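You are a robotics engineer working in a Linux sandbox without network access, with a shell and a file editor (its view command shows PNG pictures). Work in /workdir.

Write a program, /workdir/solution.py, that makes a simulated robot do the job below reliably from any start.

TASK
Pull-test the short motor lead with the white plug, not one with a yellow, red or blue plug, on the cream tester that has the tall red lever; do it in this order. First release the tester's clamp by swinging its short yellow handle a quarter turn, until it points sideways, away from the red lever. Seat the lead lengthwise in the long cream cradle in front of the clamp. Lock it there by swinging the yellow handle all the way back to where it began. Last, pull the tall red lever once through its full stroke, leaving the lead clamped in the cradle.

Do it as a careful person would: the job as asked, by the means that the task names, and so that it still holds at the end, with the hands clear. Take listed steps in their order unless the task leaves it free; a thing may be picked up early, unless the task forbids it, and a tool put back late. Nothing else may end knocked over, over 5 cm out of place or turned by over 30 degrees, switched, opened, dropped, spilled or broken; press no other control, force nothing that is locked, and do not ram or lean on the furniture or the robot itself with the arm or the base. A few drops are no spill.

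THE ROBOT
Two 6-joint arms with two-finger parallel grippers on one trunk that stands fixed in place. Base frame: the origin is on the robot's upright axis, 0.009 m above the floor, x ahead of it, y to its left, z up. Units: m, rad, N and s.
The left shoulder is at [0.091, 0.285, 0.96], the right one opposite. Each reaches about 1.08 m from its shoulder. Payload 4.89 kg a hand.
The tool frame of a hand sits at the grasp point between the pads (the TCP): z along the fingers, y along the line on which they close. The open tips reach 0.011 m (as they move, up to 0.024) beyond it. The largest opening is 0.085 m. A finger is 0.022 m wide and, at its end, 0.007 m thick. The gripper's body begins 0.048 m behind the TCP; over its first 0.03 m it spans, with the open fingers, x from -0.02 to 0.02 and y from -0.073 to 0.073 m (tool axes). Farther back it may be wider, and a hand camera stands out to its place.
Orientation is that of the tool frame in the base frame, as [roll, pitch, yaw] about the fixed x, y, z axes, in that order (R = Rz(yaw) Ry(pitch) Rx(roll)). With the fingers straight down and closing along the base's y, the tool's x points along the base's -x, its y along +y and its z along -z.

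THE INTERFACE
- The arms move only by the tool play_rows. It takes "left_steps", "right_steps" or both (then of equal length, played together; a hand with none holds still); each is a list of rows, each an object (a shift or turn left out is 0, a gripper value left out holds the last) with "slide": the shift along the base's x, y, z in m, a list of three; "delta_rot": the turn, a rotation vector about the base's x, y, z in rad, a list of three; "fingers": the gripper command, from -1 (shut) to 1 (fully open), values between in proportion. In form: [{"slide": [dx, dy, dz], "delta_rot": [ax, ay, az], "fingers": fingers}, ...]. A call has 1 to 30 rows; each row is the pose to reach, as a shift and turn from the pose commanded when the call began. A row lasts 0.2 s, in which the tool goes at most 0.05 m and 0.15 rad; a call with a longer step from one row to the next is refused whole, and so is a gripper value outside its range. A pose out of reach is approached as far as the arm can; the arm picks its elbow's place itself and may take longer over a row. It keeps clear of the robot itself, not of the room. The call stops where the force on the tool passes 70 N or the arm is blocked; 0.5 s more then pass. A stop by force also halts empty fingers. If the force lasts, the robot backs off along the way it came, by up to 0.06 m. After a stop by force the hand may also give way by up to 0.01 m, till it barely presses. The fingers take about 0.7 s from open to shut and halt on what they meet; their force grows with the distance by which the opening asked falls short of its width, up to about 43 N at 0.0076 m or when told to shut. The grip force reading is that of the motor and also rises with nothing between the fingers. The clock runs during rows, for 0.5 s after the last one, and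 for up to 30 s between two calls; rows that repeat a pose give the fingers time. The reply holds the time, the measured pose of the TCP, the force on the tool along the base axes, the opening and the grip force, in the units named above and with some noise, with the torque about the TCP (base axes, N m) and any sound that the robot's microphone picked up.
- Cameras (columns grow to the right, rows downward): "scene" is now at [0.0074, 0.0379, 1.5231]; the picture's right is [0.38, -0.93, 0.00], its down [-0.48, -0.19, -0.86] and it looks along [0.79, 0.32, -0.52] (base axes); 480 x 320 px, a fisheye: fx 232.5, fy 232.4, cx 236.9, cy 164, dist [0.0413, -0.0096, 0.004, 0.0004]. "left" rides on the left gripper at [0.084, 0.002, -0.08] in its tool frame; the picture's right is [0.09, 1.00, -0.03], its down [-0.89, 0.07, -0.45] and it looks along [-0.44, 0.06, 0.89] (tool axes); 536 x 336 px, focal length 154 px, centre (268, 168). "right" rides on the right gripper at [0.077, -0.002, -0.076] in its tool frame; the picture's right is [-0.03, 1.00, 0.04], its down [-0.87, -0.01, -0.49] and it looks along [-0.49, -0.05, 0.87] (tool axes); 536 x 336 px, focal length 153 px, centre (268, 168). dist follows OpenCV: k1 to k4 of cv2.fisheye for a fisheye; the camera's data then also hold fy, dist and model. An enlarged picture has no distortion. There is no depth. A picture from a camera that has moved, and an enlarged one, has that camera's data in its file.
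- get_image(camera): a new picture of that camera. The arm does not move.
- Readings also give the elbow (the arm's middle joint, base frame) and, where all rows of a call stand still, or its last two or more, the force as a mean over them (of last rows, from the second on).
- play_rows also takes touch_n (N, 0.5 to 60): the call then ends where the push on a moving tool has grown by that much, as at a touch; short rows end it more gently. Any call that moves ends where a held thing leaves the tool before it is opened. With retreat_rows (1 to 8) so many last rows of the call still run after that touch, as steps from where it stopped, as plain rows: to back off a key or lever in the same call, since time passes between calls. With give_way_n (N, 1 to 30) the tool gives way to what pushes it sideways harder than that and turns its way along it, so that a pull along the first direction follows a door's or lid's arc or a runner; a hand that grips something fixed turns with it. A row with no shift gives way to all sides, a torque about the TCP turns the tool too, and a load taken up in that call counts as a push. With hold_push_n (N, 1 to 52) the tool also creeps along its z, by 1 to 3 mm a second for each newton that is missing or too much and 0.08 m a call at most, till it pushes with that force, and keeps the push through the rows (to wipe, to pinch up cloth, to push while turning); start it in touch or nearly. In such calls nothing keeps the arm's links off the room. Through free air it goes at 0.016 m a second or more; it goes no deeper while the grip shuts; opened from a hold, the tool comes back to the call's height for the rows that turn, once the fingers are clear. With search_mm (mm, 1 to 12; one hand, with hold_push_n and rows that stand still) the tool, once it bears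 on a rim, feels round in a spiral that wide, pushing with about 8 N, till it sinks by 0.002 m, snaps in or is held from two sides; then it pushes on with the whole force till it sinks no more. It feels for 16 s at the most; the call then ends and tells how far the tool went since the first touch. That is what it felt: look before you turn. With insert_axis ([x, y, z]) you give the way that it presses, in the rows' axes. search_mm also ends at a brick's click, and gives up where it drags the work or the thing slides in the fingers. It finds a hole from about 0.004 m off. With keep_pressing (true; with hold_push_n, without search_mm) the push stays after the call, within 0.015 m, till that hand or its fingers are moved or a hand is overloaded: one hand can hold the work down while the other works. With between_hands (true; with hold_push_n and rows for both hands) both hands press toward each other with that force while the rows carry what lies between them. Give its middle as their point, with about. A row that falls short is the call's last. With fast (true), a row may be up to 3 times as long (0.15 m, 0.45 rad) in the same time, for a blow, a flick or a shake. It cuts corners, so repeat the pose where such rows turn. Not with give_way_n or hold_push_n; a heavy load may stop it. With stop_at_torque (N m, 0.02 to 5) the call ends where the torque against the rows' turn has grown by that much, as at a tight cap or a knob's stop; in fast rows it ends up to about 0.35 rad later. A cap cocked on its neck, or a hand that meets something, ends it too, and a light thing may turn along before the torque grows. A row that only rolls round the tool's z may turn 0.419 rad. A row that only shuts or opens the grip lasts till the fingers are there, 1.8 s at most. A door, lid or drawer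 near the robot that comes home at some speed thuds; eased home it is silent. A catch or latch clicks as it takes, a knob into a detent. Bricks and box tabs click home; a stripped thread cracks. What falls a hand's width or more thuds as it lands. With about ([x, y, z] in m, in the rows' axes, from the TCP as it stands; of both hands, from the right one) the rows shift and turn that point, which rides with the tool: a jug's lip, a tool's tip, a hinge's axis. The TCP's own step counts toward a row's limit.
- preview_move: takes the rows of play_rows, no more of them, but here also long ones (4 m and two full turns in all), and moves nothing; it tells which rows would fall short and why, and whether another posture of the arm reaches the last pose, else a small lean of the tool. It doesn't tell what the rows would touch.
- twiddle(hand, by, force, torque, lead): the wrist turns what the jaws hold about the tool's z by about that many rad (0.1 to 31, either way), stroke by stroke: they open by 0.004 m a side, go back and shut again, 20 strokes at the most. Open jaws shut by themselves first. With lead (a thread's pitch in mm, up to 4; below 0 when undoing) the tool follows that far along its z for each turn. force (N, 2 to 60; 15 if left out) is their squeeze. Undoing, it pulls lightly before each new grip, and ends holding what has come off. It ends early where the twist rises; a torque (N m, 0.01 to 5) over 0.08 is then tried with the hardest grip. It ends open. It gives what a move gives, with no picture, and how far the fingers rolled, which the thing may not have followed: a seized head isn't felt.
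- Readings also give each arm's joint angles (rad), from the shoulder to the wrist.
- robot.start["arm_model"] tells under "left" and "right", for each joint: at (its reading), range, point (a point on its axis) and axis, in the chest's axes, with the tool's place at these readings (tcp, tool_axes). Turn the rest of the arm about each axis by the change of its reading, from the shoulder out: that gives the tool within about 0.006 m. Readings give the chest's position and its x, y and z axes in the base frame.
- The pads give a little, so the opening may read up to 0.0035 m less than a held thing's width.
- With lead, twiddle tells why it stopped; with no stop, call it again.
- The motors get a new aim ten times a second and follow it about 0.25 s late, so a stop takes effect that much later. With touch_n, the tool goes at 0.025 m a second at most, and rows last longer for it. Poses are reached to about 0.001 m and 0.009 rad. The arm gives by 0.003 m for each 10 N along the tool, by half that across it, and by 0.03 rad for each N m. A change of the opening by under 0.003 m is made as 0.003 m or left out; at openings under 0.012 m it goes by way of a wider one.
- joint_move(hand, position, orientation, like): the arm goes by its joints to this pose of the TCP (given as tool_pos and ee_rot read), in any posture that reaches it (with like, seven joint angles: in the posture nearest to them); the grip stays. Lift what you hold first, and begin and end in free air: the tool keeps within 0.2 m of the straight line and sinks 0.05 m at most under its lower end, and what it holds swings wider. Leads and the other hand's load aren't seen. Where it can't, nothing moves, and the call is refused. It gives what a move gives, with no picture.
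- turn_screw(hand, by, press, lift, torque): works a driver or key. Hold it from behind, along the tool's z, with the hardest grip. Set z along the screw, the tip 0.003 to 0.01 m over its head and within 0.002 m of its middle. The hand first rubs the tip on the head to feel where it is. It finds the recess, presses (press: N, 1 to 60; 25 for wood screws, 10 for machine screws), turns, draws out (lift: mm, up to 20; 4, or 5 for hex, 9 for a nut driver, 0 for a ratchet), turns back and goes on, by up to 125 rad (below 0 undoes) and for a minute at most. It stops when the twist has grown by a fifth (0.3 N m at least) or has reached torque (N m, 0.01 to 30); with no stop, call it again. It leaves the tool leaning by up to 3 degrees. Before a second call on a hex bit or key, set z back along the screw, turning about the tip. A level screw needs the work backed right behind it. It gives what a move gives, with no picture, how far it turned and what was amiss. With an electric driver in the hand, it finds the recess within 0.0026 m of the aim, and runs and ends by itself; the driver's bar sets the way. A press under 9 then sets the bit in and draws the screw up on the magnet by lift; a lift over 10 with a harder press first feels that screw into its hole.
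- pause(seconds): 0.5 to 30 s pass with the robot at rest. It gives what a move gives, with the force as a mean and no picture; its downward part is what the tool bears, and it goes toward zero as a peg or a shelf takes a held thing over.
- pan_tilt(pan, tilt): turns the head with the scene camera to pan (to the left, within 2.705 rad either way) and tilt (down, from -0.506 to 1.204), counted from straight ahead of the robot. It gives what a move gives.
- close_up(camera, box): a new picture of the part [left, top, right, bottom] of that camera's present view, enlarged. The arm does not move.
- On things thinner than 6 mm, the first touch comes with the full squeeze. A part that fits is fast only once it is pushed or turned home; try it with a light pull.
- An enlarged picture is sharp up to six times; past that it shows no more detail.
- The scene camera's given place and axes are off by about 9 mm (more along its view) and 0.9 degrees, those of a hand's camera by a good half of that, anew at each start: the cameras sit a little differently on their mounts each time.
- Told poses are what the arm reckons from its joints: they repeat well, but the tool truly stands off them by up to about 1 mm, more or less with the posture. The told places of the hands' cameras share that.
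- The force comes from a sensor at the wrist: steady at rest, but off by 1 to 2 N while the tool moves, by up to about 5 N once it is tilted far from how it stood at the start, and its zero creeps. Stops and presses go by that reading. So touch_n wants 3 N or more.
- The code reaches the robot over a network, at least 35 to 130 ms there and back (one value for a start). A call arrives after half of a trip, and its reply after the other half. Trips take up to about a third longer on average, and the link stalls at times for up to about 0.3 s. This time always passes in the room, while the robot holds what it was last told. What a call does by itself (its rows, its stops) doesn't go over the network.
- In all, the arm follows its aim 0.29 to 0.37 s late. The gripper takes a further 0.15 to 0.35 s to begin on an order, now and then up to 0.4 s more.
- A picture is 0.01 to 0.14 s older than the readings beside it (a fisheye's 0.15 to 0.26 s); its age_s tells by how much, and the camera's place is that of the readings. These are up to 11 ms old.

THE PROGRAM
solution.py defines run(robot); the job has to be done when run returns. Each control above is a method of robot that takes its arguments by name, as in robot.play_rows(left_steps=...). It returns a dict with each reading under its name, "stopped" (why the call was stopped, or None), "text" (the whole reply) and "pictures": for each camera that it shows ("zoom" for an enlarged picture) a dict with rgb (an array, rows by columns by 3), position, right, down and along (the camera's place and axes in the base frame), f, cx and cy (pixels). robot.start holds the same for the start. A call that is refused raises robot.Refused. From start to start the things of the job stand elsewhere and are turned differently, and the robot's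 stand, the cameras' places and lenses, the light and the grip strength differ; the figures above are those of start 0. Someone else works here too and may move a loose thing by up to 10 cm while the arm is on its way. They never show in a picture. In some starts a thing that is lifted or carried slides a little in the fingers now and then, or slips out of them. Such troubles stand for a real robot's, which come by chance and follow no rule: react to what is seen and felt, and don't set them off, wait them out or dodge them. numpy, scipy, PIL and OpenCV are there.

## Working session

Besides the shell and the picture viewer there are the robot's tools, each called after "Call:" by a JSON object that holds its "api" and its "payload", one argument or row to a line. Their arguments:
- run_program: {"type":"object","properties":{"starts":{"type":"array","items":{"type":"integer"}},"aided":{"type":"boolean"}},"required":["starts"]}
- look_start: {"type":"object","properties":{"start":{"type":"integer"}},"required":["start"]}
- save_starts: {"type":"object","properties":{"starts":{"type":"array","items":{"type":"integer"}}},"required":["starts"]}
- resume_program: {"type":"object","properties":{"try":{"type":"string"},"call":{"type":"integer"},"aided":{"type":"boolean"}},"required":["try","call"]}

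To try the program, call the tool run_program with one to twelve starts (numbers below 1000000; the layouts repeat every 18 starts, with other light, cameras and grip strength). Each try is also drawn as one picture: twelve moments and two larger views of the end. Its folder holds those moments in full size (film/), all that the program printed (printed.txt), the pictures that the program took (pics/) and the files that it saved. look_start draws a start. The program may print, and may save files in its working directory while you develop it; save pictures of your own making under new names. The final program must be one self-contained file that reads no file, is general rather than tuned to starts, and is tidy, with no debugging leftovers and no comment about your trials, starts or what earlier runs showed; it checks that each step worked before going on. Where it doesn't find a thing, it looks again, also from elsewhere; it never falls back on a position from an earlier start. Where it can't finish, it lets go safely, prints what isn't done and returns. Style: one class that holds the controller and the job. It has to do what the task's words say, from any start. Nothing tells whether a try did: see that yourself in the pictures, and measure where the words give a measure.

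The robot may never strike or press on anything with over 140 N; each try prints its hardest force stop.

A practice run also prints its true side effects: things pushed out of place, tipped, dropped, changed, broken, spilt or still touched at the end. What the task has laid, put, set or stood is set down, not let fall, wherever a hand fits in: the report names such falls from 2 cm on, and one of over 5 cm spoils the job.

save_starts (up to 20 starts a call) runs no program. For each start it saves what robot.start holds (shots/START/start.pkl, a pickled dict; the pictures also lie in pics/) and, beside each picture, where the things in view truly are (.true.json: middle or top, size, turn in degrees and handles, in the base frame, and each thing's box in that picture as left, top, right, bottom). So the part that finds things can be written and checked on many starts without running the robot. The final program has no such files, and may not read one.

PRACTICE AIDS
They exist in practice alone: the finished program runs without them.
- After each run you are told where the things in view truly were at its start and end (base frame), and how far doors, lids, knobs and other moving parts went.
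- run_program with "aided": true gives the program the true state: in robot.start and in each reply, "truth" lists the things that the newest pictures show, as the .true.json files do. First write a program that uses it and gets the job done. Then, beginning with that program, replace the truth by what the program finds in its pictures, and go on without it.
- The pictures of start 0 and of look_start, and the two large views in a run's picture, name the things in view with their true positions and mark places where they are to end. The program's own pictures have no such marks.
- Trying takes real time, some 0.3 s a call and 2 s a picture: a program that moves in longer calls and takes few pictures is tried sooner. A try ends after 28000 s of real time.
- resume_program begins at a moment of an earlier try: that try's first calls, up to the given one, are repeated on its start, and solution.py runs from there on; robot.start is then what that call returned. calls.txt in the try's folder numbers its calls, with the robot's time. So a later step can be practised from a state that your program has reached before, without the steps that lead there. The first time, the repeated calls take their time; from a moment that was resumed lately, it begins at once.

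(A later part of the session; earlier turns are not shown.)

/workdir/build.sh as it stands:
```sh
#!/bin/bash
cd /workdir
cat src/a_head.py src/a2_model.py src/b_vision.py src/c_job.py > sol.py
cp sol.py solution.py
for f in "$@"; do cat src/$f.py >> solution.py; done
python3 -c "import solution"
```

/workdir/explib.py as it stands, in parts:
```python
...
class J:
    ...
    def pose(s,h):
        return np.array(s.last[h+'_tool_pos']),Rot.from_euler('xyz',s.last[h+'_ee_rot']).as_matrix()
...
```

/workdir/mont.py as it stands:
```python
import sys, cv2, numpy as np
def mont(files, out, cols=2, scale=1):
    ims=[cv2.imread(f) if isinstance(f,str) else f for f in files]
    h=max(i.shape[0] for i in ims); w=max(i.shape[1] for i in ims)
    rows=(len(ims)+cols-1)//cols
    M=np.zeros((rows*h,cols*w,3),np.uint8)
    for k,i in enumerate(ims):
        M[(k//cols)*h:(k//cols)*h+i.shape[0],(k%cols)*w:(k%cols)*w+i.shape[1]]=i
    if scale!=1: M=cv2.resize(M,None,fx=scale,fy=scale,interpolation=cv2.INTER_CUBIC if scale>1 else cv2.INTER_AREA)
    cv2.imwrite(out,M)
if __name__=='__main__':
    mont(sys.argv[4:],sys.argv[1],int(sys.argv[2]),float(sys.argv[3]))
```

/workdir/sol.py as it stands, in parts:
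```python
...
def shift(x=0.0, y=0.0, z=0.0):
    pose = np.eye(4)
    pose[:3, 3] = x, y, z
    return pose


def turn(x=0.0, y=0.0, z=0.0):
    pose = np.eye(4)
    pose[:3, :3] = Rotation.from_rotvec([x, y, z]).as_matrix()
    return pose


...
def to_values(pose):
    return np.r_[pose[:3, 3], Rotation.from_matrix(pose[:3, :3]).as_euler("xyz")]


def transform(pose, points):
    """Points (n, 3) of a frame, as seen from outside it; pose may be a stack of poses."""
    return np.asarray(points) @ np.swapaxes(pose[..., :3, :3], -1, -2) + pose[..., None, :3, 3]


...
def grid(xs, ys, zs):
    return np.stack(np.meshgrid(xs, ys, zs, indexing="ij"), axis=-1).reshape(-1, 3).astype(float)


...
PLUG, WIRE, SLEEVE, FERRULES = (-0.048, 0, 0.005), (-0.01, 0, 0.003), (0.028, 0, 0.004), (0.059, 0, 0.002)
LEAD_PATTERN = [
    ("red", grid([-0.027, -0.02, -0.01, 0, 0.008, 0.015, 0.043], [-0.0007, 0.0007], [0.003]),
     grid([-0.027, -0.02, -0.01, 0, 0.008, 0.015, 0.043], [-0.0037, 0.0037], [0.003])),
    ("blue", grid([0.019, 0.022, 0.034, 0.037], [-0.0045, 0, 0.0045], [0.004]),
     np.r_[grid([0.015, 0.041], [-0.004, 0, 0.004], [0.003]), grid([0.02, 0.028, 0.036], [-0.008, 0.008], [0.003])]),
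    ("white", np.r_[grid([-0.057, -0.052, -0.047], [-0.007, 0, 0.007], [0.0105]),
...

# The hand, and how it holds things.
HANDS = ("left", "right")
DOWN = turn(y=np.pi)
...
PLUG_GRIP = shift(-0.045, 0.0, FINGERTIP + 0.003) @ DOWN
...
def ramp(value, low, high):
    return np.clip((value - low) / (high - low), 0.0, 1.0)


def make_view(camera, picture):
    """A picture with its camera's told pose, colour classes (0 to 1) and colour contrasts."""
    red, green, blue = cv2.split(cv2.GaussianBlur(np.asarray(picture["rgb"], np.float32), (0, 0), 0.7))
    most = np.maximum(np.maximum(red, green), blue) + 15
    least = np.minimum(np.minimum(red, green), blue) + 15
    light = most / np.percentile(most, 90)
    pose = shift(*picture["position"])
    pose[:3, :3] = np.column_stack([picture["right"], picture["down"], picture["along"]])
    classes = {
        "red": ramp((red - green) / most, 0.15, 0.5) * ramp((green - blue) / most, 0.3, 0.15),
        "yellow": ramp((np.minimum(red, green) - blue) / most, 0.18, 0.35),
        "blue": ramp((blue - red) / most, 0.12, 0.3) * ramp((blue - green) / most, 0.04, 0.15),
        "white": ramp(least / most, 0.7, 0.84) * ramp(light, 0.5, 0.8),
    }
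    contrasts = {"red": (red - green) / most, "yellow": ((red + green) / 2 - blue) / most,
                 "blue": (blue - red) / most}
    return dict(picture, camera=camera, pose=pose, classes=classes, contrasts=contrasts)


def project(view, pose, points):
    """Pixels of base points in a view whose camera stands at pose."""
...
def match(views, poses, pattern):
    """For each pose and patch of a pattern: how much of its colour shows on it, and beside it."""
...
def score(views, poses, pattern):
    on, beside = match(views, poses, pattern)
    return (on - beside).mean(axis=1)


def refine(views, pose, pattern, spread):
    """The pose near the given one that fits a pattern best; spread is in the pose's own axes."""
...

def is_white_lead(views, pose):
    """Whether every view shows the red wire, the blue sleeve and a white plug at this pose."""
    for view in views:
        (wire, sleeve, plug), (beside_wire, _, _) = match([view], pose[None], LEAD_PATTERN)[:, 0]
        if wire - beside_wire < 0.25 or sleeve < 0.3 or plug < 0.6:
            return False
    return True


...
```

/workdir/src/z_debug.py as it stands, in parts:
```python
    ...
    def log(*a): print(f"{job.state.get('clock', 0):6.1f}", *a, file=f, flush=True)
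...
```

```bash
cd /workdir && for d in runs/011_*; do echo $d; cat $d/log.txt; done
```

```text
runs/011_start2
   0.0    lead lies [  3.9 276.3 -47.4   0.    0.    6.7]
  17.1 calibrate left True [564.1 -88.5 848.4   0.1] cam [-2.4 -0.5 -8.5  0.8  0.4 -0.4] err [ 0.1 -0.5  0.4]
  17.1    lead lies [  7.5 279.5 -61.7   0.    0.    5.9]
  25.2 calibrate left True [564.1 -88.6 848.4   0.1] cam [-2.8 -0.5 -8.6  0.8  0.5 -0.4] err [ 0.1 -0.6  0.4]
  28.1 handle_angle left 90.2 [90.0]
  39.4    ! left [ 9.6 -4.2  0.4] 0.0191 []
  54.2 handle_angle left 0.6 [0.0]
  72.2 inspect_lead left #10 rough [  7.8 278.8 -63.8   0.    0.    6.3] -> [  7.1 279.1 -59.9   0.    0.2   6.1] true [  7.4 279.5 -61.7   0.    0.    5.9] tilt 0
  78.8 feel left True short [-0.5  0.4 -2.5] at [-37.2 273.9 -37.7]
  82.9 held_lead left #11 w 0.0179 [ 5.7  0.1 -4.1  0.  -2.  -0.3] abs [ 12.1 279.1 -64.7  -0.2  -1.8   5.8] true [  7.4 279.5 -61.7   0.    0.    5.9] tilt 0
  82.9    lead in hand [ 1.3  0.8 -0.9  0.2  0.  -0.1]
  93.8 held_lead left #12 w 0.0179 None true [ 0.9  0.6 29.3  0.   0.  -0.1] tilt 0
  99.0 feel left True short [-0.5  0.2 -8.7] at [-44.5  -0.2  27.2]
  99.0    lead lies [ 1.9  0.5 -0.7  0.   0.  -0.1]
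 107.5 inspect_lead left #15 rough [ 1.1 -0.1  0.8  0.   0.   0.2] -> [ 1.5 -0.   0.2  0.  -0.3 -0.1] true [ 1.9  0.5 -0.7  0.   0.  -0.1] tilt 0
 107.5 is_seated left True [ 1.5 -0.   0.2  0.  -0.3 -0.1] true [ 1.9  0.5 -0.7  0.   0.  -0.1] tilt 0
 110.5 handle_angle left 0.5 [0.0]
 136.8 handle_angle left 89.4 [89.4]
 141.0 is_seated left True [ 1.4 -0.   0.7 -0.  -0.   0.1] true [ 1.9  0.5 -0.7  0.   0.  -0.1] tilt 0
 158.6    ! left [ 7.5  4.9 10.9] 0.0189 []
 163.5    ! left [ 7.3  4.  11.5] 0.0189 []
 165.0    ! left [ 7.3  2.2 12. ] 0.0189 ['heard: thud']
 166.3    ! left [ 7.9  3.1 11.7] 0.0189 []
 167.7    ! left [ 9.8  1.2 15.7] 0.0189 []
 169.0    ! left [17.9  0.2 21.2] 0.0189 []
 175.2 stroke_lever left True [-0.1, 53.9, 56.2, 57.6, 59.1, 60.1, 60.2]
 190.6 handle_angle left 89.5 [89.4]
 194.8 is_seated left True [ 1.9  0.1 -0.1  0.  -0.3 -0.1] true [ 1.9  0.5 -0.7  0.   0.  -0.1] tilt 0
runs/011_start3
   0.0    lead lies [-56.9 360.9 -58.2   0.    0.   -6.1]
  17.6 calibrate right True [ 621.6 -217.8  850.     6.1] cam [-1.4 -1.1 -1.9 -0.1  0.4 -0.1] err [-0.4 -0.8 -1. ]
  17.6    lead lies [-52.  358.3 -60.3   0.    0.   -7.1]
  24.2 calibrate right True [ 621.7 -217.7  849.8    6.1] cam [-1.8 -1.4 -1.8 -0.2  0.4 -0.1] err [-0.3 -0.7 -1.2]
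  27.1 handle_angle right 90.6 [90.0]
  37.8    ! right [11.4  2.2 -0.1] 0.0192 []
  52.9 handle_angle right 0.5 [0.0]
  76.7 calibrate left True [ 622.5 -216.5  850.3    6.6] cam [ -0.8  -1.2 -11.5   0.3   0.1  -1.3] err [ 0.5  0.5 -0.7]
  76.7    lead lies [-49.8 357.6 -60.6   0.    0.   -7.6]
  83.3 calibrate left True [ 622.1 -216.8  851.2    6.1] cam [ -0.8  -0.3 -12.6   0.4   0.   -0.9] err [0.1 0.2 0.2]
  83.3    lead lies [-52.6 357.4 -61.5   0.    0.   -7.1]
  98.4 inspect_lead left #15 rough [-53.3 357.8 -60.5   0.    0.   -6.5] -> [-54.5 358.4 -59.7   0.    0.2  -6.2] true [-52.6 357.4 -61.5   0.    0.   -7.1] tilt 0
 105.0 feel left True short [ 0.3  0.6 -1.5] at [-99.6 362.7 -38.4]
 106.6    lead lies [-52.5 358.4 -61.5   0.    0.   -5.1]
 108.7 held_lead left #16 w 0.0181 [ 5.6 -0.1 -3.7 -0.  -1.6  0.9] abs [-48.7 358.2 -64.5   0.3  -1.6  -5.2] true [-52.5 358.4 -61.5   0.    0.   -5.1] tilt 0
 108.7    lead in hand [ 1.5 -0.3 -0.7 -0.3  0.   1. ]
 119.9 held_lead left #17 w 0.0181 None true [ 0.9  0.7 29.5  0.   0.   0.9] tilt 0
 125.0 feel left True short [-0.4  0.8 -8. ] at [-44.7  -0.9  26.5]
 125.0    lead lies [ 1.8 -0.4 -0.5  0.   0.   0.9]
 133.4 inspect_lead left #20 rough [-0.2  0.3  1.7  0.   0.  -0.1] -> [-0.3  0.3  2.6  0.   0.5 -0.3] true [ 1.8 -0.4 -0.5  0.   0.   0.9] tilt 0
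 133.4 is_seated left True [-0.3  0.3  2.6  0.   0.5 -0.3] true [ 1.8 -0.4 -0.5  0.   0.   0.9] tilt 0
 148.8 handle_angle right -0.6 [0.0]
 174.3 handle_angle right 89.2 [89.4]
 178.4 is_seated right True [ 0.5 -0.4 -1.  -0.   0.3 -0. ] true [ 1.8 -0.4 -0.5  0.   0.   0.9] tilt 0
 203.9    ! left [-1.8 -0.3  2.9] 0.0188 ['heard: thud']
 207.9    ! left [ 3.  -2.1 10.6] 0.0188 []
 214.1 stroke_lever left True [-0.0, 55.3, 57.5, 58.8, 60.3, 60.4]
 228.4 handle_angle left 90.1 [89.4]
 231.9 is_seated left True [-0.2  0.2  2.2 -0.   0.6 -0.4] true [ 1.8 -0.4 -0.5  0.   0.   0.9] tilt 0
```

Call:
{"api": "run_program", "payload": {
  "starts": [4,5,6,8,9,10],
  "aided": true
}}

```text
start 4: the program ran to its end; ended at 226 s after 111 calls; force stops 0; side effects: none; picture: runs/012_start4/film.png
truly, at the start (base frame, m): pull tester clamp middle [0.729, -0.127, 0.869], turned to 90.0 degrees (shut 0.0, open 90.0); finished motor lead middle [0.648, 0.268, 0.782], turned -93.0 degrees; pull tester cradle top [0.595, -0.114, 0.838], turned -95.0 degrees; pull tester lever middle [0.673, -0.016, 0.949], turned to -0.0 degrees (shut 0.0, open 60.0); pull tester zero button middle [0.477, -0.222, 0.825], slid to -0.0 (shut 0.0, open 0.004); pull tester jaw middle [0.656, -0.12, 0.846], turned to 92.0 degrees (shut 0.0, open 94.0); pull tester power switch middle [0.485, -0.127, 0.832], turned to 0.0 degrees (shut 0.0, open 90.0); finished motor lead middle [0.635, 0.167, 0.782], turned -98.0 degrees; finished motor lead middle [0.642, 0.213, 0.782], turned -98.0 degrees; crimped motor lead middle [0.42, 0.195, 0.782], turned -89.0 degrees; crimped motor lead middle [0.419, 0.241, 0.782], turned -91.0 degrees; sleeved lead tray middle [0.42,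 0.264, 0.78], turned -91.0 degrees; crimped lead tray middle [0.648, 0.235, 0.78], turned -100.0 degrees
truly, at the end (base frame, m): pull tester clamp middle [0.729, -0.127, 0.869], turned to 89.1 degrees (shut 0.0, open 90.0); finished motor lead middle [0.596, -0.115, 0.843], turned -95.0 degrees; pull tester cradle top [0.595, -0.114, 0.838], turned -95.0 degrees; pull tester lever middle [0.673, -0.016, 0.949], turned to -0.0 degrees (shut 0.0, open 60.0); pull tester power switch middle [0.485, -0.127, 0.832], turned to 0.0 degrees (shut 0.0, open 90.0); pull tester jaw middle [0.656, -0.12, 0.846], turned to 91.0 degrees (shut 0.0, open 94.0); pull tester zero button middle [0.477, -0.222, 0.825], slid to -0.0 (shut 0.0, open 0.004); shaft tube middle [0.819, 0.008, 0.824], turned 55.0 degrees; finished motor lead middle [0.635, 0.167, 0.782], turned -98.0 degrees
truly, parts that move: pull tester clamp turns from 0 (shut) to 90 (open) degrees: 90 at the start, -0 to 90 on the way, 89.1 at the end; pull tester lever turns from 0 (shut) to 60 (open) degrees: -0 at the start, -0 to 60 on the way, -0 at the end; pull tester zero button slides from 0 (shut) to 4 (open) mm: -0 at the start, -0 to -0 on the way, -0 at the end; pull tester jaw turns from 0 (shut) to 94 (open) degrees: 92 at the start, -0 to 92 on the way, 91 at the end; pull tester power switch turns from 0 (shut) to 90 (open) degrees: 0 at the start, 0 to 0 on the way, 0 at the end; sleeve heater heat dial turns from 0 (shut) to 100 (open) degrees: 0 at the start, 0 to 0 on the way, 0 at the end; sleeve heater fan turns from 0 (shut) to 360 (open) degrees: 0 at the start, 0 to 0 on the way, 0 at the end; sleeve heater nozzle slides from 0 (shut) to 80 (open) mm: 0 at the start, 0 to 0 on the way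, 0 at the end
Done: the lead with the white plug is pull-tested and stays clamped in the cradle.

start 5: the program ran to its end; ended at 193 s after 97 calls; force stops 0; side effects: none; picture: runs/012_start5/film.png
truly, at the start (base frame, m): pull tester clamp middle [0.784, 0.115, 0.885], turned to 90.0 degrees (shut 0.0, open 90.0); finished motor lead middle [0.776, 0.471, 0.798], turned -78.0 degrees; pull tester cradle top [0.649, 0.113, 0.854], turned -89.0 degrees; pull tester lever middle [0.717, 0.219, 0.965], turned to -0.0 degrees (shut 0.0, open 60.0); crimped motor lead middle [0.585, 0.423, 0.798], turned -93.0 degrees; crimped motor lead middle [0.585, 0.377, 0.798], turned -90.0 degrees; sleeved lead tray middle [0.586, 0.446, 0.796], turned -93.0 degrees; crimped motor lead middle [0.591, 0.513, 0.798], turned -93.0 degrees; finished motor lead middle [0.786, 0.424, 0.798], turned -83.0 degrees; finished motor lead middle [0.791, 0.377, 0.798], turned -84.0 degrees; finished motor lead middle [0.783, 0.513, 0.798], turned -84.0 degrees; crimped lead tray middle [0.787, 0.447, 0.796], turned -86.0 degrees; pull tester zero button middle [0.543, -0.006, 0.841], slid to -0.0 (shut 0.0, open 0.004); sleeve heater heat dial middle [0.53, 0.723, 0.848], turned to 0.0 degrees (shut 0.0, open 100.0); pull tester power switch middle [0.541, 0.089, 0.848], turned to 0.0 degrees (shut 0.0, open 90.0); pull tester jaw middle [0.71, 0.114, 0.862], turned to 92.0 degrees (shut 0.0, open 94.0)
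truly, at the end (base frame, m): pull tester clamp middle [0.784, 0.115, 0.885], turned to 89.3 degrees (shut 0.0, open 90.0); finished motor lead middle [0.65, 0.112, 0.859], turned -89.0 degrees; pull tester cradle top [0.649, 0.113, 0.854], turned -89.0 degrees; pull tester lever middle [0.717, 0.219, 0.965], turned to -0.0 degrees (shut 0.0, open 60.0); pull tester power switch middle [0.541, 0.089, 0.848], turned to 0.0 degrees (shut 0.0, open 90.0); pull tester jaw middle [0.71, 0.114, 0.862], turned to 91.3 degrees (shut 0.0, open 94.0); pull tester zero button middle [0.543, -0.006, 0.841], slid to -0.0 (shut 0.0, open 0.004); crimped motor lead middle [0.585, 0.377, 0.798], turned -90.0 degrees; circlip tube middle [0.912, 0.178, 0.84], turned -151.0 degrees
truly, parts that move: pull tester clamp turns from 0 (shut) to 90 (open) degrees: 90 at the start, -0 to 90 on the way, 89.3 at the end; pull tester lever turns from 0 (shut) to 60 (open) degrees: -0 at the start, -0 to 60 on the way, -0 at the end; pull tester zero button slides from 0 (shut) to 4 (open) mm: -0 at the start, -0 to -0 on the way, -0 at the end; sleeve heater heat dial turns from 0 (shut) to 100 (open) degrees: 0 at the start, 0 to 0 on the way, 0 at the end; pull tester power switch turns from 0 (shut) to 90 (open) degrees: 0 at the start, 0 to 0 on the way, 0 at the end; pull tester jaw turns from 0 (shut) to 94 (open) degrees: 92 at the start, -0 to 92 on the way, 91.3 at the end; sleeve heater nozzle slides from 0 (shut) to 80 (open) mm: 0 at the start, 0 to 0 on the way, 0 at the end; sleeve heater power switch turns from 0 (shut) to 90 (open) degrees: 0 at the start, 0 to 0 on the way, 0 at the end
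Done: the lead with the white plug is pull-tested and stays clamped in the cradle.

start 6: the program ran to its end; ended at 195 s after 96 calls; force stops 0; side effects: none; picture: runs/012_start6/film.png
truly, at the start (base frame, m): pull tester clamp middle [0.687, -0.145, 0.87], turned to 90.0 degrees (shut 0.0, open 90.0); finished motor lead middle [0.584, 0.19, 0.784], turned -96.0 degrees; pull tester cradle top [0.552, -0.136, 0.839], turned -94.0 degrees; pull tester lever middle [0.628, -0.036, 0.95], turned to -0.0 degrees (shut 0.0, open 60.0); finished motor lead middle [0.567, 0.144, 0.784], turned -93.0 degrees; finished motor lead middle [0.564, 0.097, 0.784], turned -94.0 degrees; crimped lead tray middle [0.571, 0.166, 0.781], turned -96.0 degrees; finished motor lead middle [0.579, 0.232, 0.784], turned -94.0 degrees; pull tester zero button middle [0.437, -0.246, 0.827], slid to -0.0 (shut 0.0, open 0.004); pull tester jaw middle [0.613, -0.14, 0.847], turned to 92.0 degrees (shut 0.0, open 94.0); shaft tube middle [0.768, 0.212, 0.825], turned -4.0 degrees; sleeved lead tray middle [0.365, 0.187, 0.781], turned -89.0 degrees; crimped motor lead middle [0.368, 0.118, 0.784], turned -86.0 degrees; crimped motor lead middle [0.365, 0.164, 0.784], turned -89.0 degrees; pull tester power switch middle [0.443, -0.152, 0.833], turned to 0.0 degrees (shut 0.0, open 90.0); crimped motor lead middle [0.365, 0.254, 0.784], turned -89.0 degrees
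truly, at the end (base frame, m): pull tester clamp middle [0.687, -0.145, 0.87], turned to 89.4 degrees (shut 0.0, open 90.0); finished motor lead middle [0.552, -0.135, 0.845], turned -94.0 degrees; pull tester cradle top [0.552, -0.136, 0.839], turned -94.0 degrees; pull tester lever middle [0.628, -0.036, 0.95], turned to -0.0 degrees (shut 0.0, open 60.0); pull tester power switch middle [0.443, -0.152, 0.833], turned to 0.0 degrees (shut 0.0, open 90.0); pull tester jaw middle [0.613, -0.14, 0.847], turned to 91.3 degrees (shut 0.0, open 94.0); pull tester zero button middle [0.437, -0.246, 0.827], slid to -0.0 (shut 0.0, open 0.004); finished motor lead middle [0.564, 0.097, 0.784], turned -94.0 degrees; finished motor lead middle [0.567, 0.144, 0.784], turned -93.0 degrees; crimped motor lead middle [0.368, 0.118, 0.784], turned -86.0 degrees
truly, parts that move: pull tester clamp turns from 0 (shut) to 90 (open) degrees: 90 at the start, -0 to 90 on the way, 89.4 at the end; pull tester lever turns from 0 (shut) to 60 (open) degrees: -0 at the start, -0 to 60 on the way, -0 at the end; pull tester zero button slides from 0 (shut) to 4 (open) mm: -0 at the start, -0 to -0 on the way, -0 at the end; pull tester jaw turns from 0 (shut) to 94 (open) degrees: 92 at the start, -0 to 92 on the way, 91.3 at the end; pull tester power switch turns from 0 (shut) to 90 (open) degrees: 0 at the start, 0 to 0 on the way, 0 at the end; sleeve heater heat dial turns from 0 (shut) to 100 (open) degrees: 0 at the start, 0 to 0 on the way, 0 at the end; sleeve heater fan turns from 0 (shut) to 360 (open) degrees: 0 at the start, 0 to 0 on the way, 0 at the end; sleeve heater nozzle slides from 0 (shut) to 80 (open) mm: 0 at the start, 0 to 0 on the way, 0 at the end
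Done: the lead with the white plug is pull-tested and stays clamped in the cradle.

start 8: the program ran to its end; ended at 236 s after 115 calls; force stops 0; side effects: none; picture: runs/012_start8/film.png
truly, at the start (base frame, m): pull tester clamp middle [0.797, -0.153, 0.872], turned to 90.0 degrees (shut 0.0, open 90.0); finished motor lead middle [0.764, 0.206, 0.785], turned -80.0 degrees; pull tester cradle top [0.662, -0.169, 0.84], turned -83.0 degrees; pull tester lever middle [0.719, -0.057, 0.952], turned to -0.0 degrees (shut 0.0, open 60.0); pull tester power switch middle [0.558, -0.204, 0.834], turned to 0.0 degrees (shut 0.0, open 90.0); pull tester zero button middle [0.568, -0.298, 0.828], slid to -0.0 (shut 0.0, open 0.004); crimped motor lead middle [0.558, 0.095, 0.785], turned -79.0 degrees; crimped motor lead middle [0.549, 0.14, 0.785], turned -81.0 degrees; sleeved lead tray middle [0.546, 0.164, 0.782], turned -81.0 degrees; crimped motor lead middle [0.537, 0.23, 0.785], turned -82.0 degrees; pull tester jaw middle [0.723, -0.162, 0.848], turned to 92.0 degrees (shut 0.0, open 94.0)
truly, at the end (base frame, m): pull tester clamp middle [0.797, -0.154, 0.872], turned to 89.5 degrees (shut 0.0, open 90.0); finished motor lead middle [0.662, -0.169, 0.846], turned -84.0 degrees; pull tester cradle top [0.662, -0.169, 0.84], turned -83.0 degrees; pull tester lever middle [0.719, -0.057, 0.952], turned to -0.0 degrees (shut 0.0, open 60.0); pull tester power switch middle [0.558, -0.204, 0.834], turned to 0.0 degrees (shut 0.0, open 90.0); pull tester jaw middle [0.723, -0.162, 0.848], turned to 91.5 degrees (shut 0.0, open 94.0); pull tester zero button middle [0.568, -0.298, 0.828], slid to -0.0 (shut 0.0, open 0.004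); crimped motor lead middle [0.558, 0.095, 0.785], turned -79.0 degrees
truly, parts that move: pull tester clamp turns from 0 (shut) to 90 (open) degrees: 90 at the start, -0 to 90 on the way, 89.5 at the end; pull tester lever turns from 0 (shut) to 60 (open) degrees: -0 at the start, -0 to 60 on the way, -0 at the end; pull tester power switch turns from 0 (shut) to 90 (open) degrees: 0 at the start, 0 to 0 on the way, 0 at the end; pull tester zero button slides from 0 (shut) to 4 (open) mm: -0 at the start, -0 to -0 on the way, -0 at the end; pull tester jaw turns from 0 (shut) to 94 (open) degrees: 92 at the start, -0 to 92 on the way, 91.5 at the end; sleeve heater fan turns from 0 (shut) to 360 (open) degrees: 0 at the start, 0 to 0 on the way, 0 at the end; sleeve heater nozzle slides from 0 (shut) to 80 (open) mm: 0 at the start, 0 to 0 on the way, 0 at the end; sleeve heater heat dial turns from 0 (shut) to 100 (open) degrees: 0 at the start, 0 to 0 on the way, 0 at the end
Done: the lead with the white plug is pull-tested and stays clamped in the cradle.

start 9: the program ran to its end; ended at 198 s after 96 calls; force stops 0; side effects: none; picture: runs/012_start9/film.png
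truly, at the start (base frame, m): pull tester clamp middle [0.799, 0.142, 0.868], turned to 90.0 degrees (shut 0.0, open 90.0); finished motor lead middle [0.724, 0.488, 0.782], turned -81.0 degrees; pull tester cradle top [0.665, 0.129, 0.837], turned -84.0 degrees; pull tester lever middle [0.723, 0.24, 0.948], turned to -0.0 degrees (shut 0.0, open 60.0); pull tester zero button middle [0.569, 0.001, 0.825], slid to -0.0 (shut 0.0, open 0.004); pull tester power switch middle [0.559, 0.096, 0.831], turned to 0.0 degrees (shut 0.0, open 90.0); crimped motor lead middle [0.498, 0.367, 0.782], turned -87.0 degrees; pull tester jaw middle [0.725, 0.135, 0.845], turned to 92.0 degrees (shut 0.0, open 94.0); crimped motor lead middle [0.496, 0.413, 0.782], turned -89.0 degrees; sleeved lead tray middle [0.496, 0.436, 0.779], turned -89.0 degrees; crimped motor lead middle [0.496, 0.503, 0.782], turned -90.0 degrees; finished motor lead middle [0.724, 0.389, 0.782], turned -85.0 degrees; finished motor lead middle [0.72, 0.436, 0.782], turned -84.0 degrees
truly, at the end (base frame, m): pull tester clamp middle [0.799, 0.142, 0.868], turned to 89.1 degrees (shut 0.0, open 90.0); finished motor lead middle [0.665, 0.128, 0.843], turned -85.0 degrees; pull tester cradle top [0.665, 0.129, 0.837], turned -84.0 degrees; pull tester lever middle [0.723, 0.24, 0.948], turned to -0.0 degrees (shut 0.0, open 60.0); pull tester power switch middle [0.559, 0.096, 0.831], turned to 0.0 degrees (shut 0.0, open 90.0); pull tester jaw middle [0.725, 0.135, 0.845], turned to 91.1 degrees (shut 0.0, open 94.0); pull tester zero button middle [0.569, 0.001, 0.825], slid to -0.0 (shut 0.0, open 0.004); circlip tube middle [0.915, 0.042, 0.823], turned -81.0 degrees; crimped motor lead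 middle [0.498, 0.367, 0.782], turned -87.0 degrees; finished motor lead middle [0.724, 0.389, 0.782], turned -85.0 degrees
truly, parts that move: pull tester clamp turns from 0 (shut) to 90 (open) degrees: 90 at the start, -0 to 90 on the way, 89.1 at the end; pull tester lever turns from 0 (shut) to 60 (open) degrees: -0 at the start, -0 to 60 on the way, -0 at the end; pull tester zero button slides from 0 (shut) to 4 (open) mm: -0 at the start, -0 to -0 on the way, -0 at the end; pull tester power switch turns from 0 (shut) to 90 (open) degrees: 0 at the start, 0 to 0 on the way, 0 at the end; pull tester jaw turns from 0 (shut) to 94 (open) degrees: 92 at the start, -0 to 92 on the way, 91.1 at the end; sleeve heater heat dial turns from 0 (shut) to 100 (open) degrees: 0 at the start, 0 to 0 on the way, 0 at the end; sleeve heater nozzle slides from 0 (shut) to 80 (open) mm: 0 at the start, 0 to 0 on the way, 0 at the end; sleeve heater power switch turns from 0 (shut) to 90 (open) degrees: 0 at the start, 0 to 0 on the way, 0 at the end
Done: the lead with the white plug is pull-tested and stays clamped in the cradle.

start 10: the program ran to its end; ended at 247 s after 115 calls; force stops 0; side effects: none; picture: runs/012_start10/film.png
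truly, at the start (base frame, m): pull tester clamp middle [0.824, -0.067, 0.881], turned to 90.0 degrees (shut 0.0, open 90.0); finished motor lead middle [0.808, 0.288, 0.795], turned -84.0 degrees; pull tester cradle top [0.689, -0.069, 0.85], turned -89.0 degrees; pull tester lever middle [0.757, 0.037, 0.961], turned to -0.0 degrees (shut 0.0, open 60.0); pull tester zero button middle [0.582, -0.188, 0.838], slid to -0.0 (shut 0.0, open 0.004); pull tester power switch middle [0.581, -0.093, 0.844], turned to 0.0 degrees (shut 0.0, open 90.0); crimped motor lead middle [0.599, 0.181, 0.795], turned -89.0 degrees; crimped motor lead middle [0.598, 0.227, 0.795], turned -91.0 degrees; sleeved lead tray middle [0.599, 0.251, 0.792], turned -91.0 degrees; pull tester jaw middle [0.75, -0.069, 0.858], turned to 92.0 degrees (shut 0.0, open 94.0); crimped motor lead middle [0.601, 0.317, 0.795], turned -92.0 degrees
truly, at the end (base frame, m): pull tester clamp middle [0.824, -0.068, 0.881], turned to 89.0 degrees (shut 0.0, open 90.0); finished motor lead middle [0.689, -0.069, 0.856], turned -89.0 degrees; pull tester cradle top [0.689, -0.069, 0.85], turned -89.0 degrees; pull tester lever middle [0.757, 0.037, 0.961], turned to -0.0 degrees (shut 0.0, open 60.0); pull tester power switch middle [0.581, -0.093, 0.844], turned to 0.0 degrees (shut 0.0, open 90.0); pull tester jaw middle [0.75, -0.069, 0.858], turned to 91.0 degrees (shut 0.0, open 94.0); pull tester zero button middle [0.582, -0.188, 0.838], slid to -0.0 (shut 0.0, open 0.004); crimped motor lead middle [0.599, 0.181, 0.795], turned -89.0 degrees; bearing tube middle [0.901, 0.127, 0.836], turned -54.0 degrees; crimped motor lead middle [0.598, 0.227, 0.795], turned -91.0 degrees
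truly, parts that move: pull tester clamp turns from 0 (shut) to 90 (open) degrees: 90 at the start, -0 to 90 on the way, 89 at the end; pull tester lever turns from 0 (shut) to 60 (open) degrees: -0 at the start, -0 to 60 on the way, -0 at the end; pull tester zero button slides from 0 (shut) to 4 (open) mm: -0 at the start, -0 to -0 on the way, -0 at the end; pull tester power switch turns from 0 (shut) to 90 (open) degrees: 0 at the start, 0 to 0 on the way, 0 at the end; pull tester jaw turns from 0 (shut) to 94 (open) degrees: 92 at the start, -0 to 92 on the way, 91 at the end; sleeve heater fan turns from 0 (shut) to 360 (open) degrees: 0 at the start, 0 to 0 on the way, 0 at the end; sleeve heater heat dial turns from 0 (shut) to 100 (open) degrees: 0 at the start, 0 to 0 on the way, 0 at the end; sleeve heater nozzle slides from 0 (shut) to 80 (open) mm: 0 at the start, 0 to 0 on the way, 0 at the end
Done: the lead with the white plug is pull-tested and stays clamped in the cradle.
```

```bash
cd /workdir && cat > lg.sh <<'E'
#!/bin/bash
for d in "$@"; do echo "== $d"; awk '$1>28 || !($1+0>=0 && $2=="lead")' $d/log.txt | grep -v -E 'calibrate .* True|is_seated .* True|handle_angle|0\.01(8|9)[0-9]* \[\]' | cut -c1-200; done
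E
chmod +x lg.sh; ./lg.sh runs/012_*
```

```text
== runs/012_start10
 101.4 inspect_lead left #15 rough [126.1 356.2 -66.3   0.    0.    5.4] -> [124.4 355.9 -61.2   0.   -0.1   5.6] true [124.3 355.7 -61.8   0.    0.    5.2] tilt 0
 108.1 feel left True short [ 0.   0.5 -3.4] at [ 79.6 351.  -38.4]
 111.8 held_lead left #16 w 0.018 [ 4.5  0.7 -3.1  0.  -1.7 -0. ] abs [128.7 356.8 -64.6   0.2  -1.6   5.4] true [124.3 355.7 -61.8   0.    0.    5.2] tilt 0
 111.8    lead in hand [ 0.  -0.1 -0.9 -0.2  0.  -0.2]
 124.9 held_lead left #17 w 0.018 None true [ 0.6 -0.7 29.2  0.   0.   0.2] tilt 0
 130.3 feel left True short [ 0.2 -0.  -7.5] at [-45.2   0.   26. ]
 130.3    lead lies [ 0.6  0.3 -0.8  0.   0.   0.2]
 139.3 inspect_lead left #20 rough [-1.3  0.1  1.   0.   0.   0.1] -> [ 0.6  0.6 -1.3  0.  -0.9  0.1] true [ 0.6  0.3 -0.8  0.   0.   0.2] tilt 0
 213.4    ! left [-0.7 -0.5  1.9] 0.0189 ['heard: thud']
 224.1 stroke_lever left True [-0.1, 55.3, 57.6, 59.0, 60.3, 60.4]
== runs/012_start4
  70.7 inspect_lead left #10 rough [ 18.9 386.5 -65.8   0.    0.    2.1] -> [ 18.  385.9 -60.4   0.   -0.    2.1] true [ 18.3 385.5 -61.6   0.    0.    2.2] tilt 0
  77.2 feel left True short [ 0.3  0.  -3.5] at [-27.3 384.2 -37.4]
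  80.8 held_lead left #11 w 0.0179 [ 4.1  0.4 -4.3  0.  -1.7 -0.3] abs [ 22.4 386.5 -64.3   0.1  -1.6   1.4] true [ 18.3 385.5 -60.6   0.    0.    1.2] tilt 0
  80.8    lead in hand [ 0.3 -0.2 -1.1 -0.1  0.  -0.5]
  92.8 held_lead left #12 w 0.0179 None true [ 1.   0.3 29.4  0.   0.   0.2] tilt 0
  98.0 feel left True short [-0.5  0.3 -9.1] at [-44.4  -0.3  27.6]
  98.0    lead lies [ 1.1 -0.7 -0.6  0.   0.   0.2]
 106.5 inspect_lead left #15 rough [ 0.  -0.3  0.2  0.   0.  -0.2] -> [-0.1 -0.   0.6 -0.   0.1 -0.5] true [ 1.1 -0.7 -0.6  0.   0.   0.2] tilt 0
 204.7 stroke_lever left True [-0.1, 54.5, 56.8, 58.3, 59.6, 59.8]
== runs/012_start5
  70.1 inspect_lead left #10 rough [134.2 356.6 -65.3   0.    0.   10.7] -> [131.8 355.7 -59.6   0.    0.1  11.1] true [131.9 356.8 -62.8   0.    0.   11.1] tilt 0
  76.7 feel left True short [-0.2 -0.  -1.7] at [ 87.9 347.  -38.4]
  80.5 held_lead left #11 w 0.0179 [ 6.3 -0.4 -4.  -0.  -2.5  0.2] abs [138.  356.3 -65.1  -0.3  -2.4  11.7] true [131.9 355.8 -61.8   0.    0.   12.1] tilt 0
  80.5    lead in hand [ 0.3  0.1 -1.4  0.3  0.   0.6]
  93.4 held_lead left #12 w 0.0179 None true [ 0.3 -0.1 29.2  0.   0.   0.1] tilt 1
  98.5 feel left True short [-0.3  0.2 -8. ] at [-44.7  -0.2  26.5]
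  98.5    lead lies [ 0.3 -0.1 -1.8  0.   0.   0.1]
 106.9 inspect_lead left #15 rough [-0.2 -1.1  1.5  0.   0.  -1. ] -> [ 0.6 -0.7  1.  -0.  -0.5 -0.8] true [ 0.3 -0.1 -1.8  0.   0.   0.1] tilt 0
 161.8    ! left [-1.7 -1.3  3.7] 0.0187 ['heard: thud']
 172.0 stroke_lever left True [0.3, 55.4, 57.8, 59.2, 60.5, 60.6]
== runs/012_start6
  68.9 inspect_lead left #10 rough [  9.  327.8 -65.6   0.    0.   -1.8] -> [  8.9 327.9 -61.3   0.    0.3  -0.9] true [  9.2 327.5 -61.2   0.    0.   -2. ] tilt 0
  75.4 feel left True short [ 0.3  0.5 -3.1] at [-36.4 328.  -38.4]
  77.0    lead lies [  9.  329.5 -61.2   0.    0.   -0. ]
  79.1 held_lead left #11 w 0.0179 [ 4.   0.7 -4.1 -0.  -1.4  1.2] abs [ 12.8 329.2 -64.1   0.   -1.5   0.7] true [  9.  329.5 -61.2   0.    0.   -0. ] tilt 0
  79.1    lead in hand [ 0.2  0.8 -1.1 -0.   0.   0.5]
  91.1 held_lead left #12 w 0.0179 None true [-0.1  1.1 28.8  0.   0.  -0. ] tilt 0
  96.3 feel left True short [ 0.  -0.5 -8.9] at [-45.1   0.5  27.4]
  96.3    lead lies [-0.1  1.1 -0.2  0.   0.  -0. ]
 105.1 inspect_lead left #15 rough [-1.   0.7  0.7  0.   0.  -0.1] -> [ 0.5  0.8 -1.   0.  -0.5  0.4] true [-0.1  1.1 -0.2  0.   0.  -0. ] tilt 0
 161.3    ! left [-3.6 -1.9 -0.1] 0.0189 ['heard: thud']
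 171.8 stroke_lever left True [0.1, 55.3, 57.5, 59.0, 60.3, 60.4]
== runs/012_start8
  97.4 inspect_lead left #15 rough [145.1 361.5 -66.9   0.    0.    3. ] -> [141.7 361.6 -59.5   0.    0.2   3.3] true [142.4 359.1 -62.1   0.    0.    3.5] tilt 0
 107.5 held_lead left #16 w 0.018 [ 1.6  1.  -0.8 -0.  -0.4 -0. ] abs [143.6 362.9 -61.4   0.1  -0.4   2.9] true [142.7 361.1 -62.1   0.    0.    2.5] tilt 0
 107.5    lead in hand [ 0.7 -1.6 -2.  -0.1  0.  -0.4]
 120.1 held_lead left #17 w 0.018 None true [ 1.  -1.2 28.9  0.   0.   0.5] tilt 0
 125.1 feel left True short [ 1.1  0.7 -8.6] at [-46.2  -0.6  27.1]
 125.1    lead lies [-1.1 -2.  -1.1  0.   0.  -0.5]
 133.4 inspect_lead left #20 rough [-1.2 -0.2  0.7  0.   0.  -0.2] -> [ 0.3  0.3 -0.7  0.  -0.7 -0.5] true [-1.1 -2.  -1.1  0.   0.  -0.5] tilt 0
 205.4    ! left [-2.4 -0.3  7.5] 0.0188 ['heard: thud']
 214.0 stroke_lever left True [0.1, 55.0, 57.3, 58.9, 60.2, 60.5]
== runs/012_start9
  71.0 inspect_lead left #10 rough [ 95.7 351.8 -66.    0.    0.    3.5] -> [ 95.3 352.3 -61.    0.    0.2   3.7] true [ 95.2 352.  -61.    0.    0.    3.3] tilt 0
  77.7 feel left True short [-0.3 -0.2 -3.9] at [ 50.7 349.6 -37.5]
  81.2 held_lead left #11 w 0.018 [-1.7 -0.1  1.1  0.   0.4 -0.4] abs [ 93.8 352.4 -60.1  -0.    0.4   3.5] true [ 95.2 352.  -61.    0.    0.    3.3] tilt 0
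  81.2    lead in hand [ 0.5 -0.4 -0.2  0.   0.  -0.6]
  94.3 held_lead left #12 w 0.018 None true [ 1.   0.6 30.   0.   0.   0.3] tilt 0
  99.6 feel left True short [-0.6  0.1 -8.4] at [-44.4  -0.1  26.9]
  99.6    lead lies [ 0.9 -0.4  0.   0.   0.  -0.7]
 108.2 inspect_lead left #15 rough [-0.9 -0.   0.7  0.   0.  -0.7] -> [-0.9 -0.2  0.7  0.  -0.1 -1. ] true [ 0.9 -0.4  0.   0.   0.  -0.7] tilt 0
 164.8    ! left [ 8.7 -0.3  2. ] 0.0188 ['heard: thud']
 175.4 stroke_lever left True [-0.1, 55.1, 57.6, 59.0, 59.9]
```

```bash
cd /workdir && cat > t6.py <<'E'
import pickle, sys, os
from sol import *
from PIL import Image
np.set_printoptions(precision=2,suppress=True)
ims=[]
for r in sys.argv[1:]:
    S=pickle.load(open(f'runs/{r}/shots.pkl','rb'))
    for i,s in enumerate(S):
        if s['by']!='held_lead': continue
        v=dict(make_view('x',s['view']),pose=s['view']['pose'])
        nominal=s['tool']@inverse(PLUG_GRIP)
        im=np.ascontiguousarray(v['rgb']).copy()
        for c,on,off in LEAD_PATTERN:
            for pts,col in ((on,(0,255,0)),(off,(255,0,255))):
                for p in project(v,v['pose'],transform(nominal,pts)): cv2.circle(im,tuple(int(round(a)) for a in p),1,col,-1)
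        Image.fromarray(im).save(f'tmp/h{len(ims)}.png'); ims.append(f'tmp/h{len(ims)}.png')
        print(r,i,im.shape,v['f'],match([v],nominal[None],LEAD_PATTERN)[:,0].ravel())
os.system('python3 mont.py tmp/m.png 4 0.9 '+' '.join(ims))
E
python3 t6.py 012_start4 012_start9
```

```text
012_start4 10 (336, 536, 3) 330.0 [1.   0.88 0.57 0.   0.   0.04]
012_start4 11 (336, 536, 3) 330.0 [0.99 0.91 0.13 0.   0.   0.19]
012_start9 10 (336, 536, 3) 414.8 [1.   0.9  0.59 0.01 0.   0.  ]
012_start9 11 (336, 536, 3) 414.8 [1.   0.96 0.27 0.   0.   0.25]
```

View /workdir/tmp/m.png

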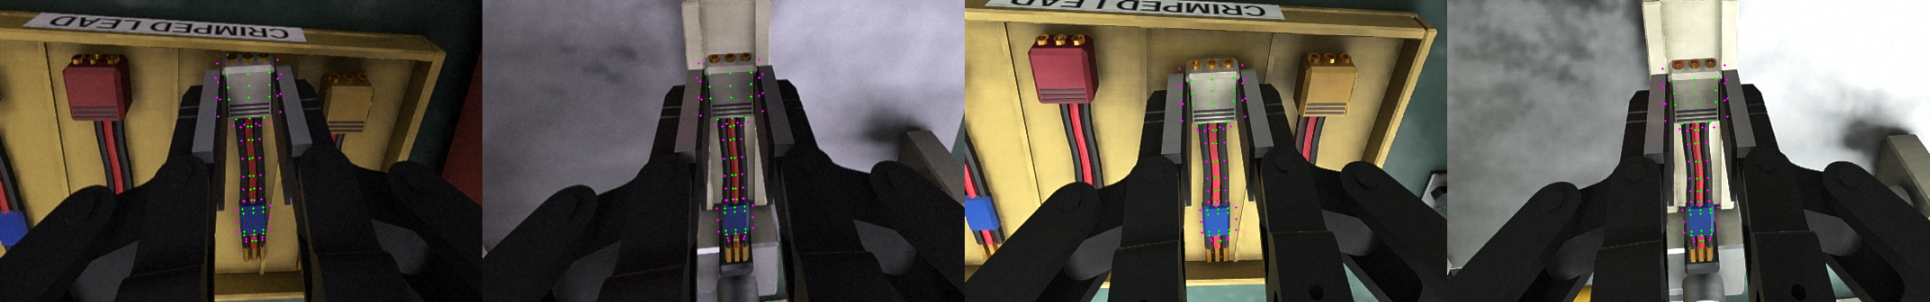

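```bash
cd /workdir && python3 - <<'E'
p='src/b_vision.py'; s=open(p).read()
s=s.replace("""        "white": ramp(least / most, 0.7, 0.84) * ramp(light, 0.5, 0.8),
""","""        "white": ramp(least / most, 0.7, 0.84) * ramp(light, 0.5, 0.8),
        "shaded white": ramp(least / most, 0.68, 0.8) * ramp(light, 0.25, 0.4),
""")
s=s.replace("def is_white_lead(views, pose):","def is_white_lead(views, pose, pattern=LEAD_PATTERN):").replace("match([view], pose[None], LEAD_PATTERN)[:, 0]","match([view], pose[None], pattern)[:, 0]")
open(p,'w').write(s)
p='src/a2_model.py'; s=open(p).read()
s=s.replace("""
# The hand, and how""","""HELD_PATTERN = LEAD_PATTERN[:2] + [
    ("shaded white", grid([-0.056, -0.052, -0.048, -0.039], [-0.004, 0, 0.004], [0.0105]),
     grid([-0.035], [-0.001, 0, 0.001], [0.0105])),
]

# The hand, and how""")
open(p,'w').write(s)
E
./build.sh; cat > t7.py <<'E'
import pickle, sys, os, glob
from sol import *
np.set_printoptions(precision=2,suppress=True,linewidth=200)
K=np.array([1e3]*3+[57.3]*3)
for r in sorted(glob.glob('runs/01[12]_*')+['runs/009_start7']):
    S=pickle.load(open(f'{r}/shots.pkl','rb'))
    for i,s in enumerate(S):
        if s['by']!='held_lead': continue
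        views=[dict(make_view('x',s['view']),pose=s['view']['pose'])]
        nominal=s['tool']@inverse(PLUG_GRIP)
        poses = np.array([nominal @ shift(PLUG[0] + x, y) @ turn(y=pitch) @ shift(-PLUG[0])
                          for x, y, pitch in grid(np.arange(-0.014, 0.015, 0.002), [-0.0015,0,0.0015], np.arange(-0.4, 0.6, 0.02))])
        lead = refine(views, poses[score(views, poses, HELD_PATTERN).argmax()], HELD_PATTERN,(0.002, 0.001, 0, 0, 0.02, 0.015))
        print(r[5:],to_values(inverse(nominal)@lead)*K,match(views,lead[None],HELD_PATTERN)[:,0].ravel())
E
python3 t7.py
```

```text
009_start7 [-1.09  0.22  0.94 -0.01 -1.27  0.35] [1.   0.98 1.   0.   0.02 0.  ]
009_start7 [ 0.48 -0.71  0.    0.   -1.04  0.12] [0.99 1.   0.99 0.   0.03 0.  ]
011_start2 [ 0.88 -0.1   0.    0.   -0.35 -0.04] [1.   1.   1.   0.   0.01 0.  ]
011_start2 [ 0.18 -0.09  0.   -0.   -0.43 -0.34] [1.   0.99 1.   0.   0.01 0.  ]
011_start3 [1.68 0.28 0.   0.   0.1  0.15] [1. 1. 1. 0. 0. 0.]
011_start3 [1.97 1.27 0.   0.   0.04 0.11] [1. 1. 1. 0. 0. 0.]
012_start10 [-1.58  0.04  0.97 -0.01 -1.    0.52] [1.   0.99 1.   0.   0.01 0.  ]
012_start10 [-1.72  0.2   0.97 -0.   -0.8   0.21] [1.   1.   1.   0.   0.01 0.  ]
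012_start4 [-2.08 -0.13  0.    0.   -0.76  0.04] [1.   0.99 1.   0.   0.01 0.  ]
012_start4 [-1.46  0.22  0.    0.   -0.71  0.94] [1.   1.   1.   0.   0.02 0.  ]
012_start5 [ 1.46 -0.91  0.    0.   -0.96  0.88] [1.   0.99 1.   0.   0.01 0.  ]
012_start5 [ 0.79 -0.14  0.    0.   -0.15  0.62] [0.95 0.99 1.   0.   0.01 0.  ]
012_start6 [-1.63  0.75  0.    0.   -0.16  1.39] [1.   1.   1.   0.   0.01 0.  ]
012_start6 [-2.5   0.24  0.   -0.   -0.2  -0.05] [0.99 1.   1.   0.   0.03 0.  ]
012_start8 [ 0.03  1.15  0.    0.   -0.58  0.02] [1.   1.   1.   0.   0.02 0.  ]
012_start8 [-0.42  0.76  0.   -0.   -0.5  -0.38] [1.   1.   1.   0.   0.01 0.  ]
012_start9 [-0.25 -0.37  0.    0.    0.07  0.03] [1. 1. 1. 0. 0. 0.]
012_start9 [-0.95 -0.06  0.    0.   -0.64  0.12] [1. 1. 1. 0. 0. 0.]
```

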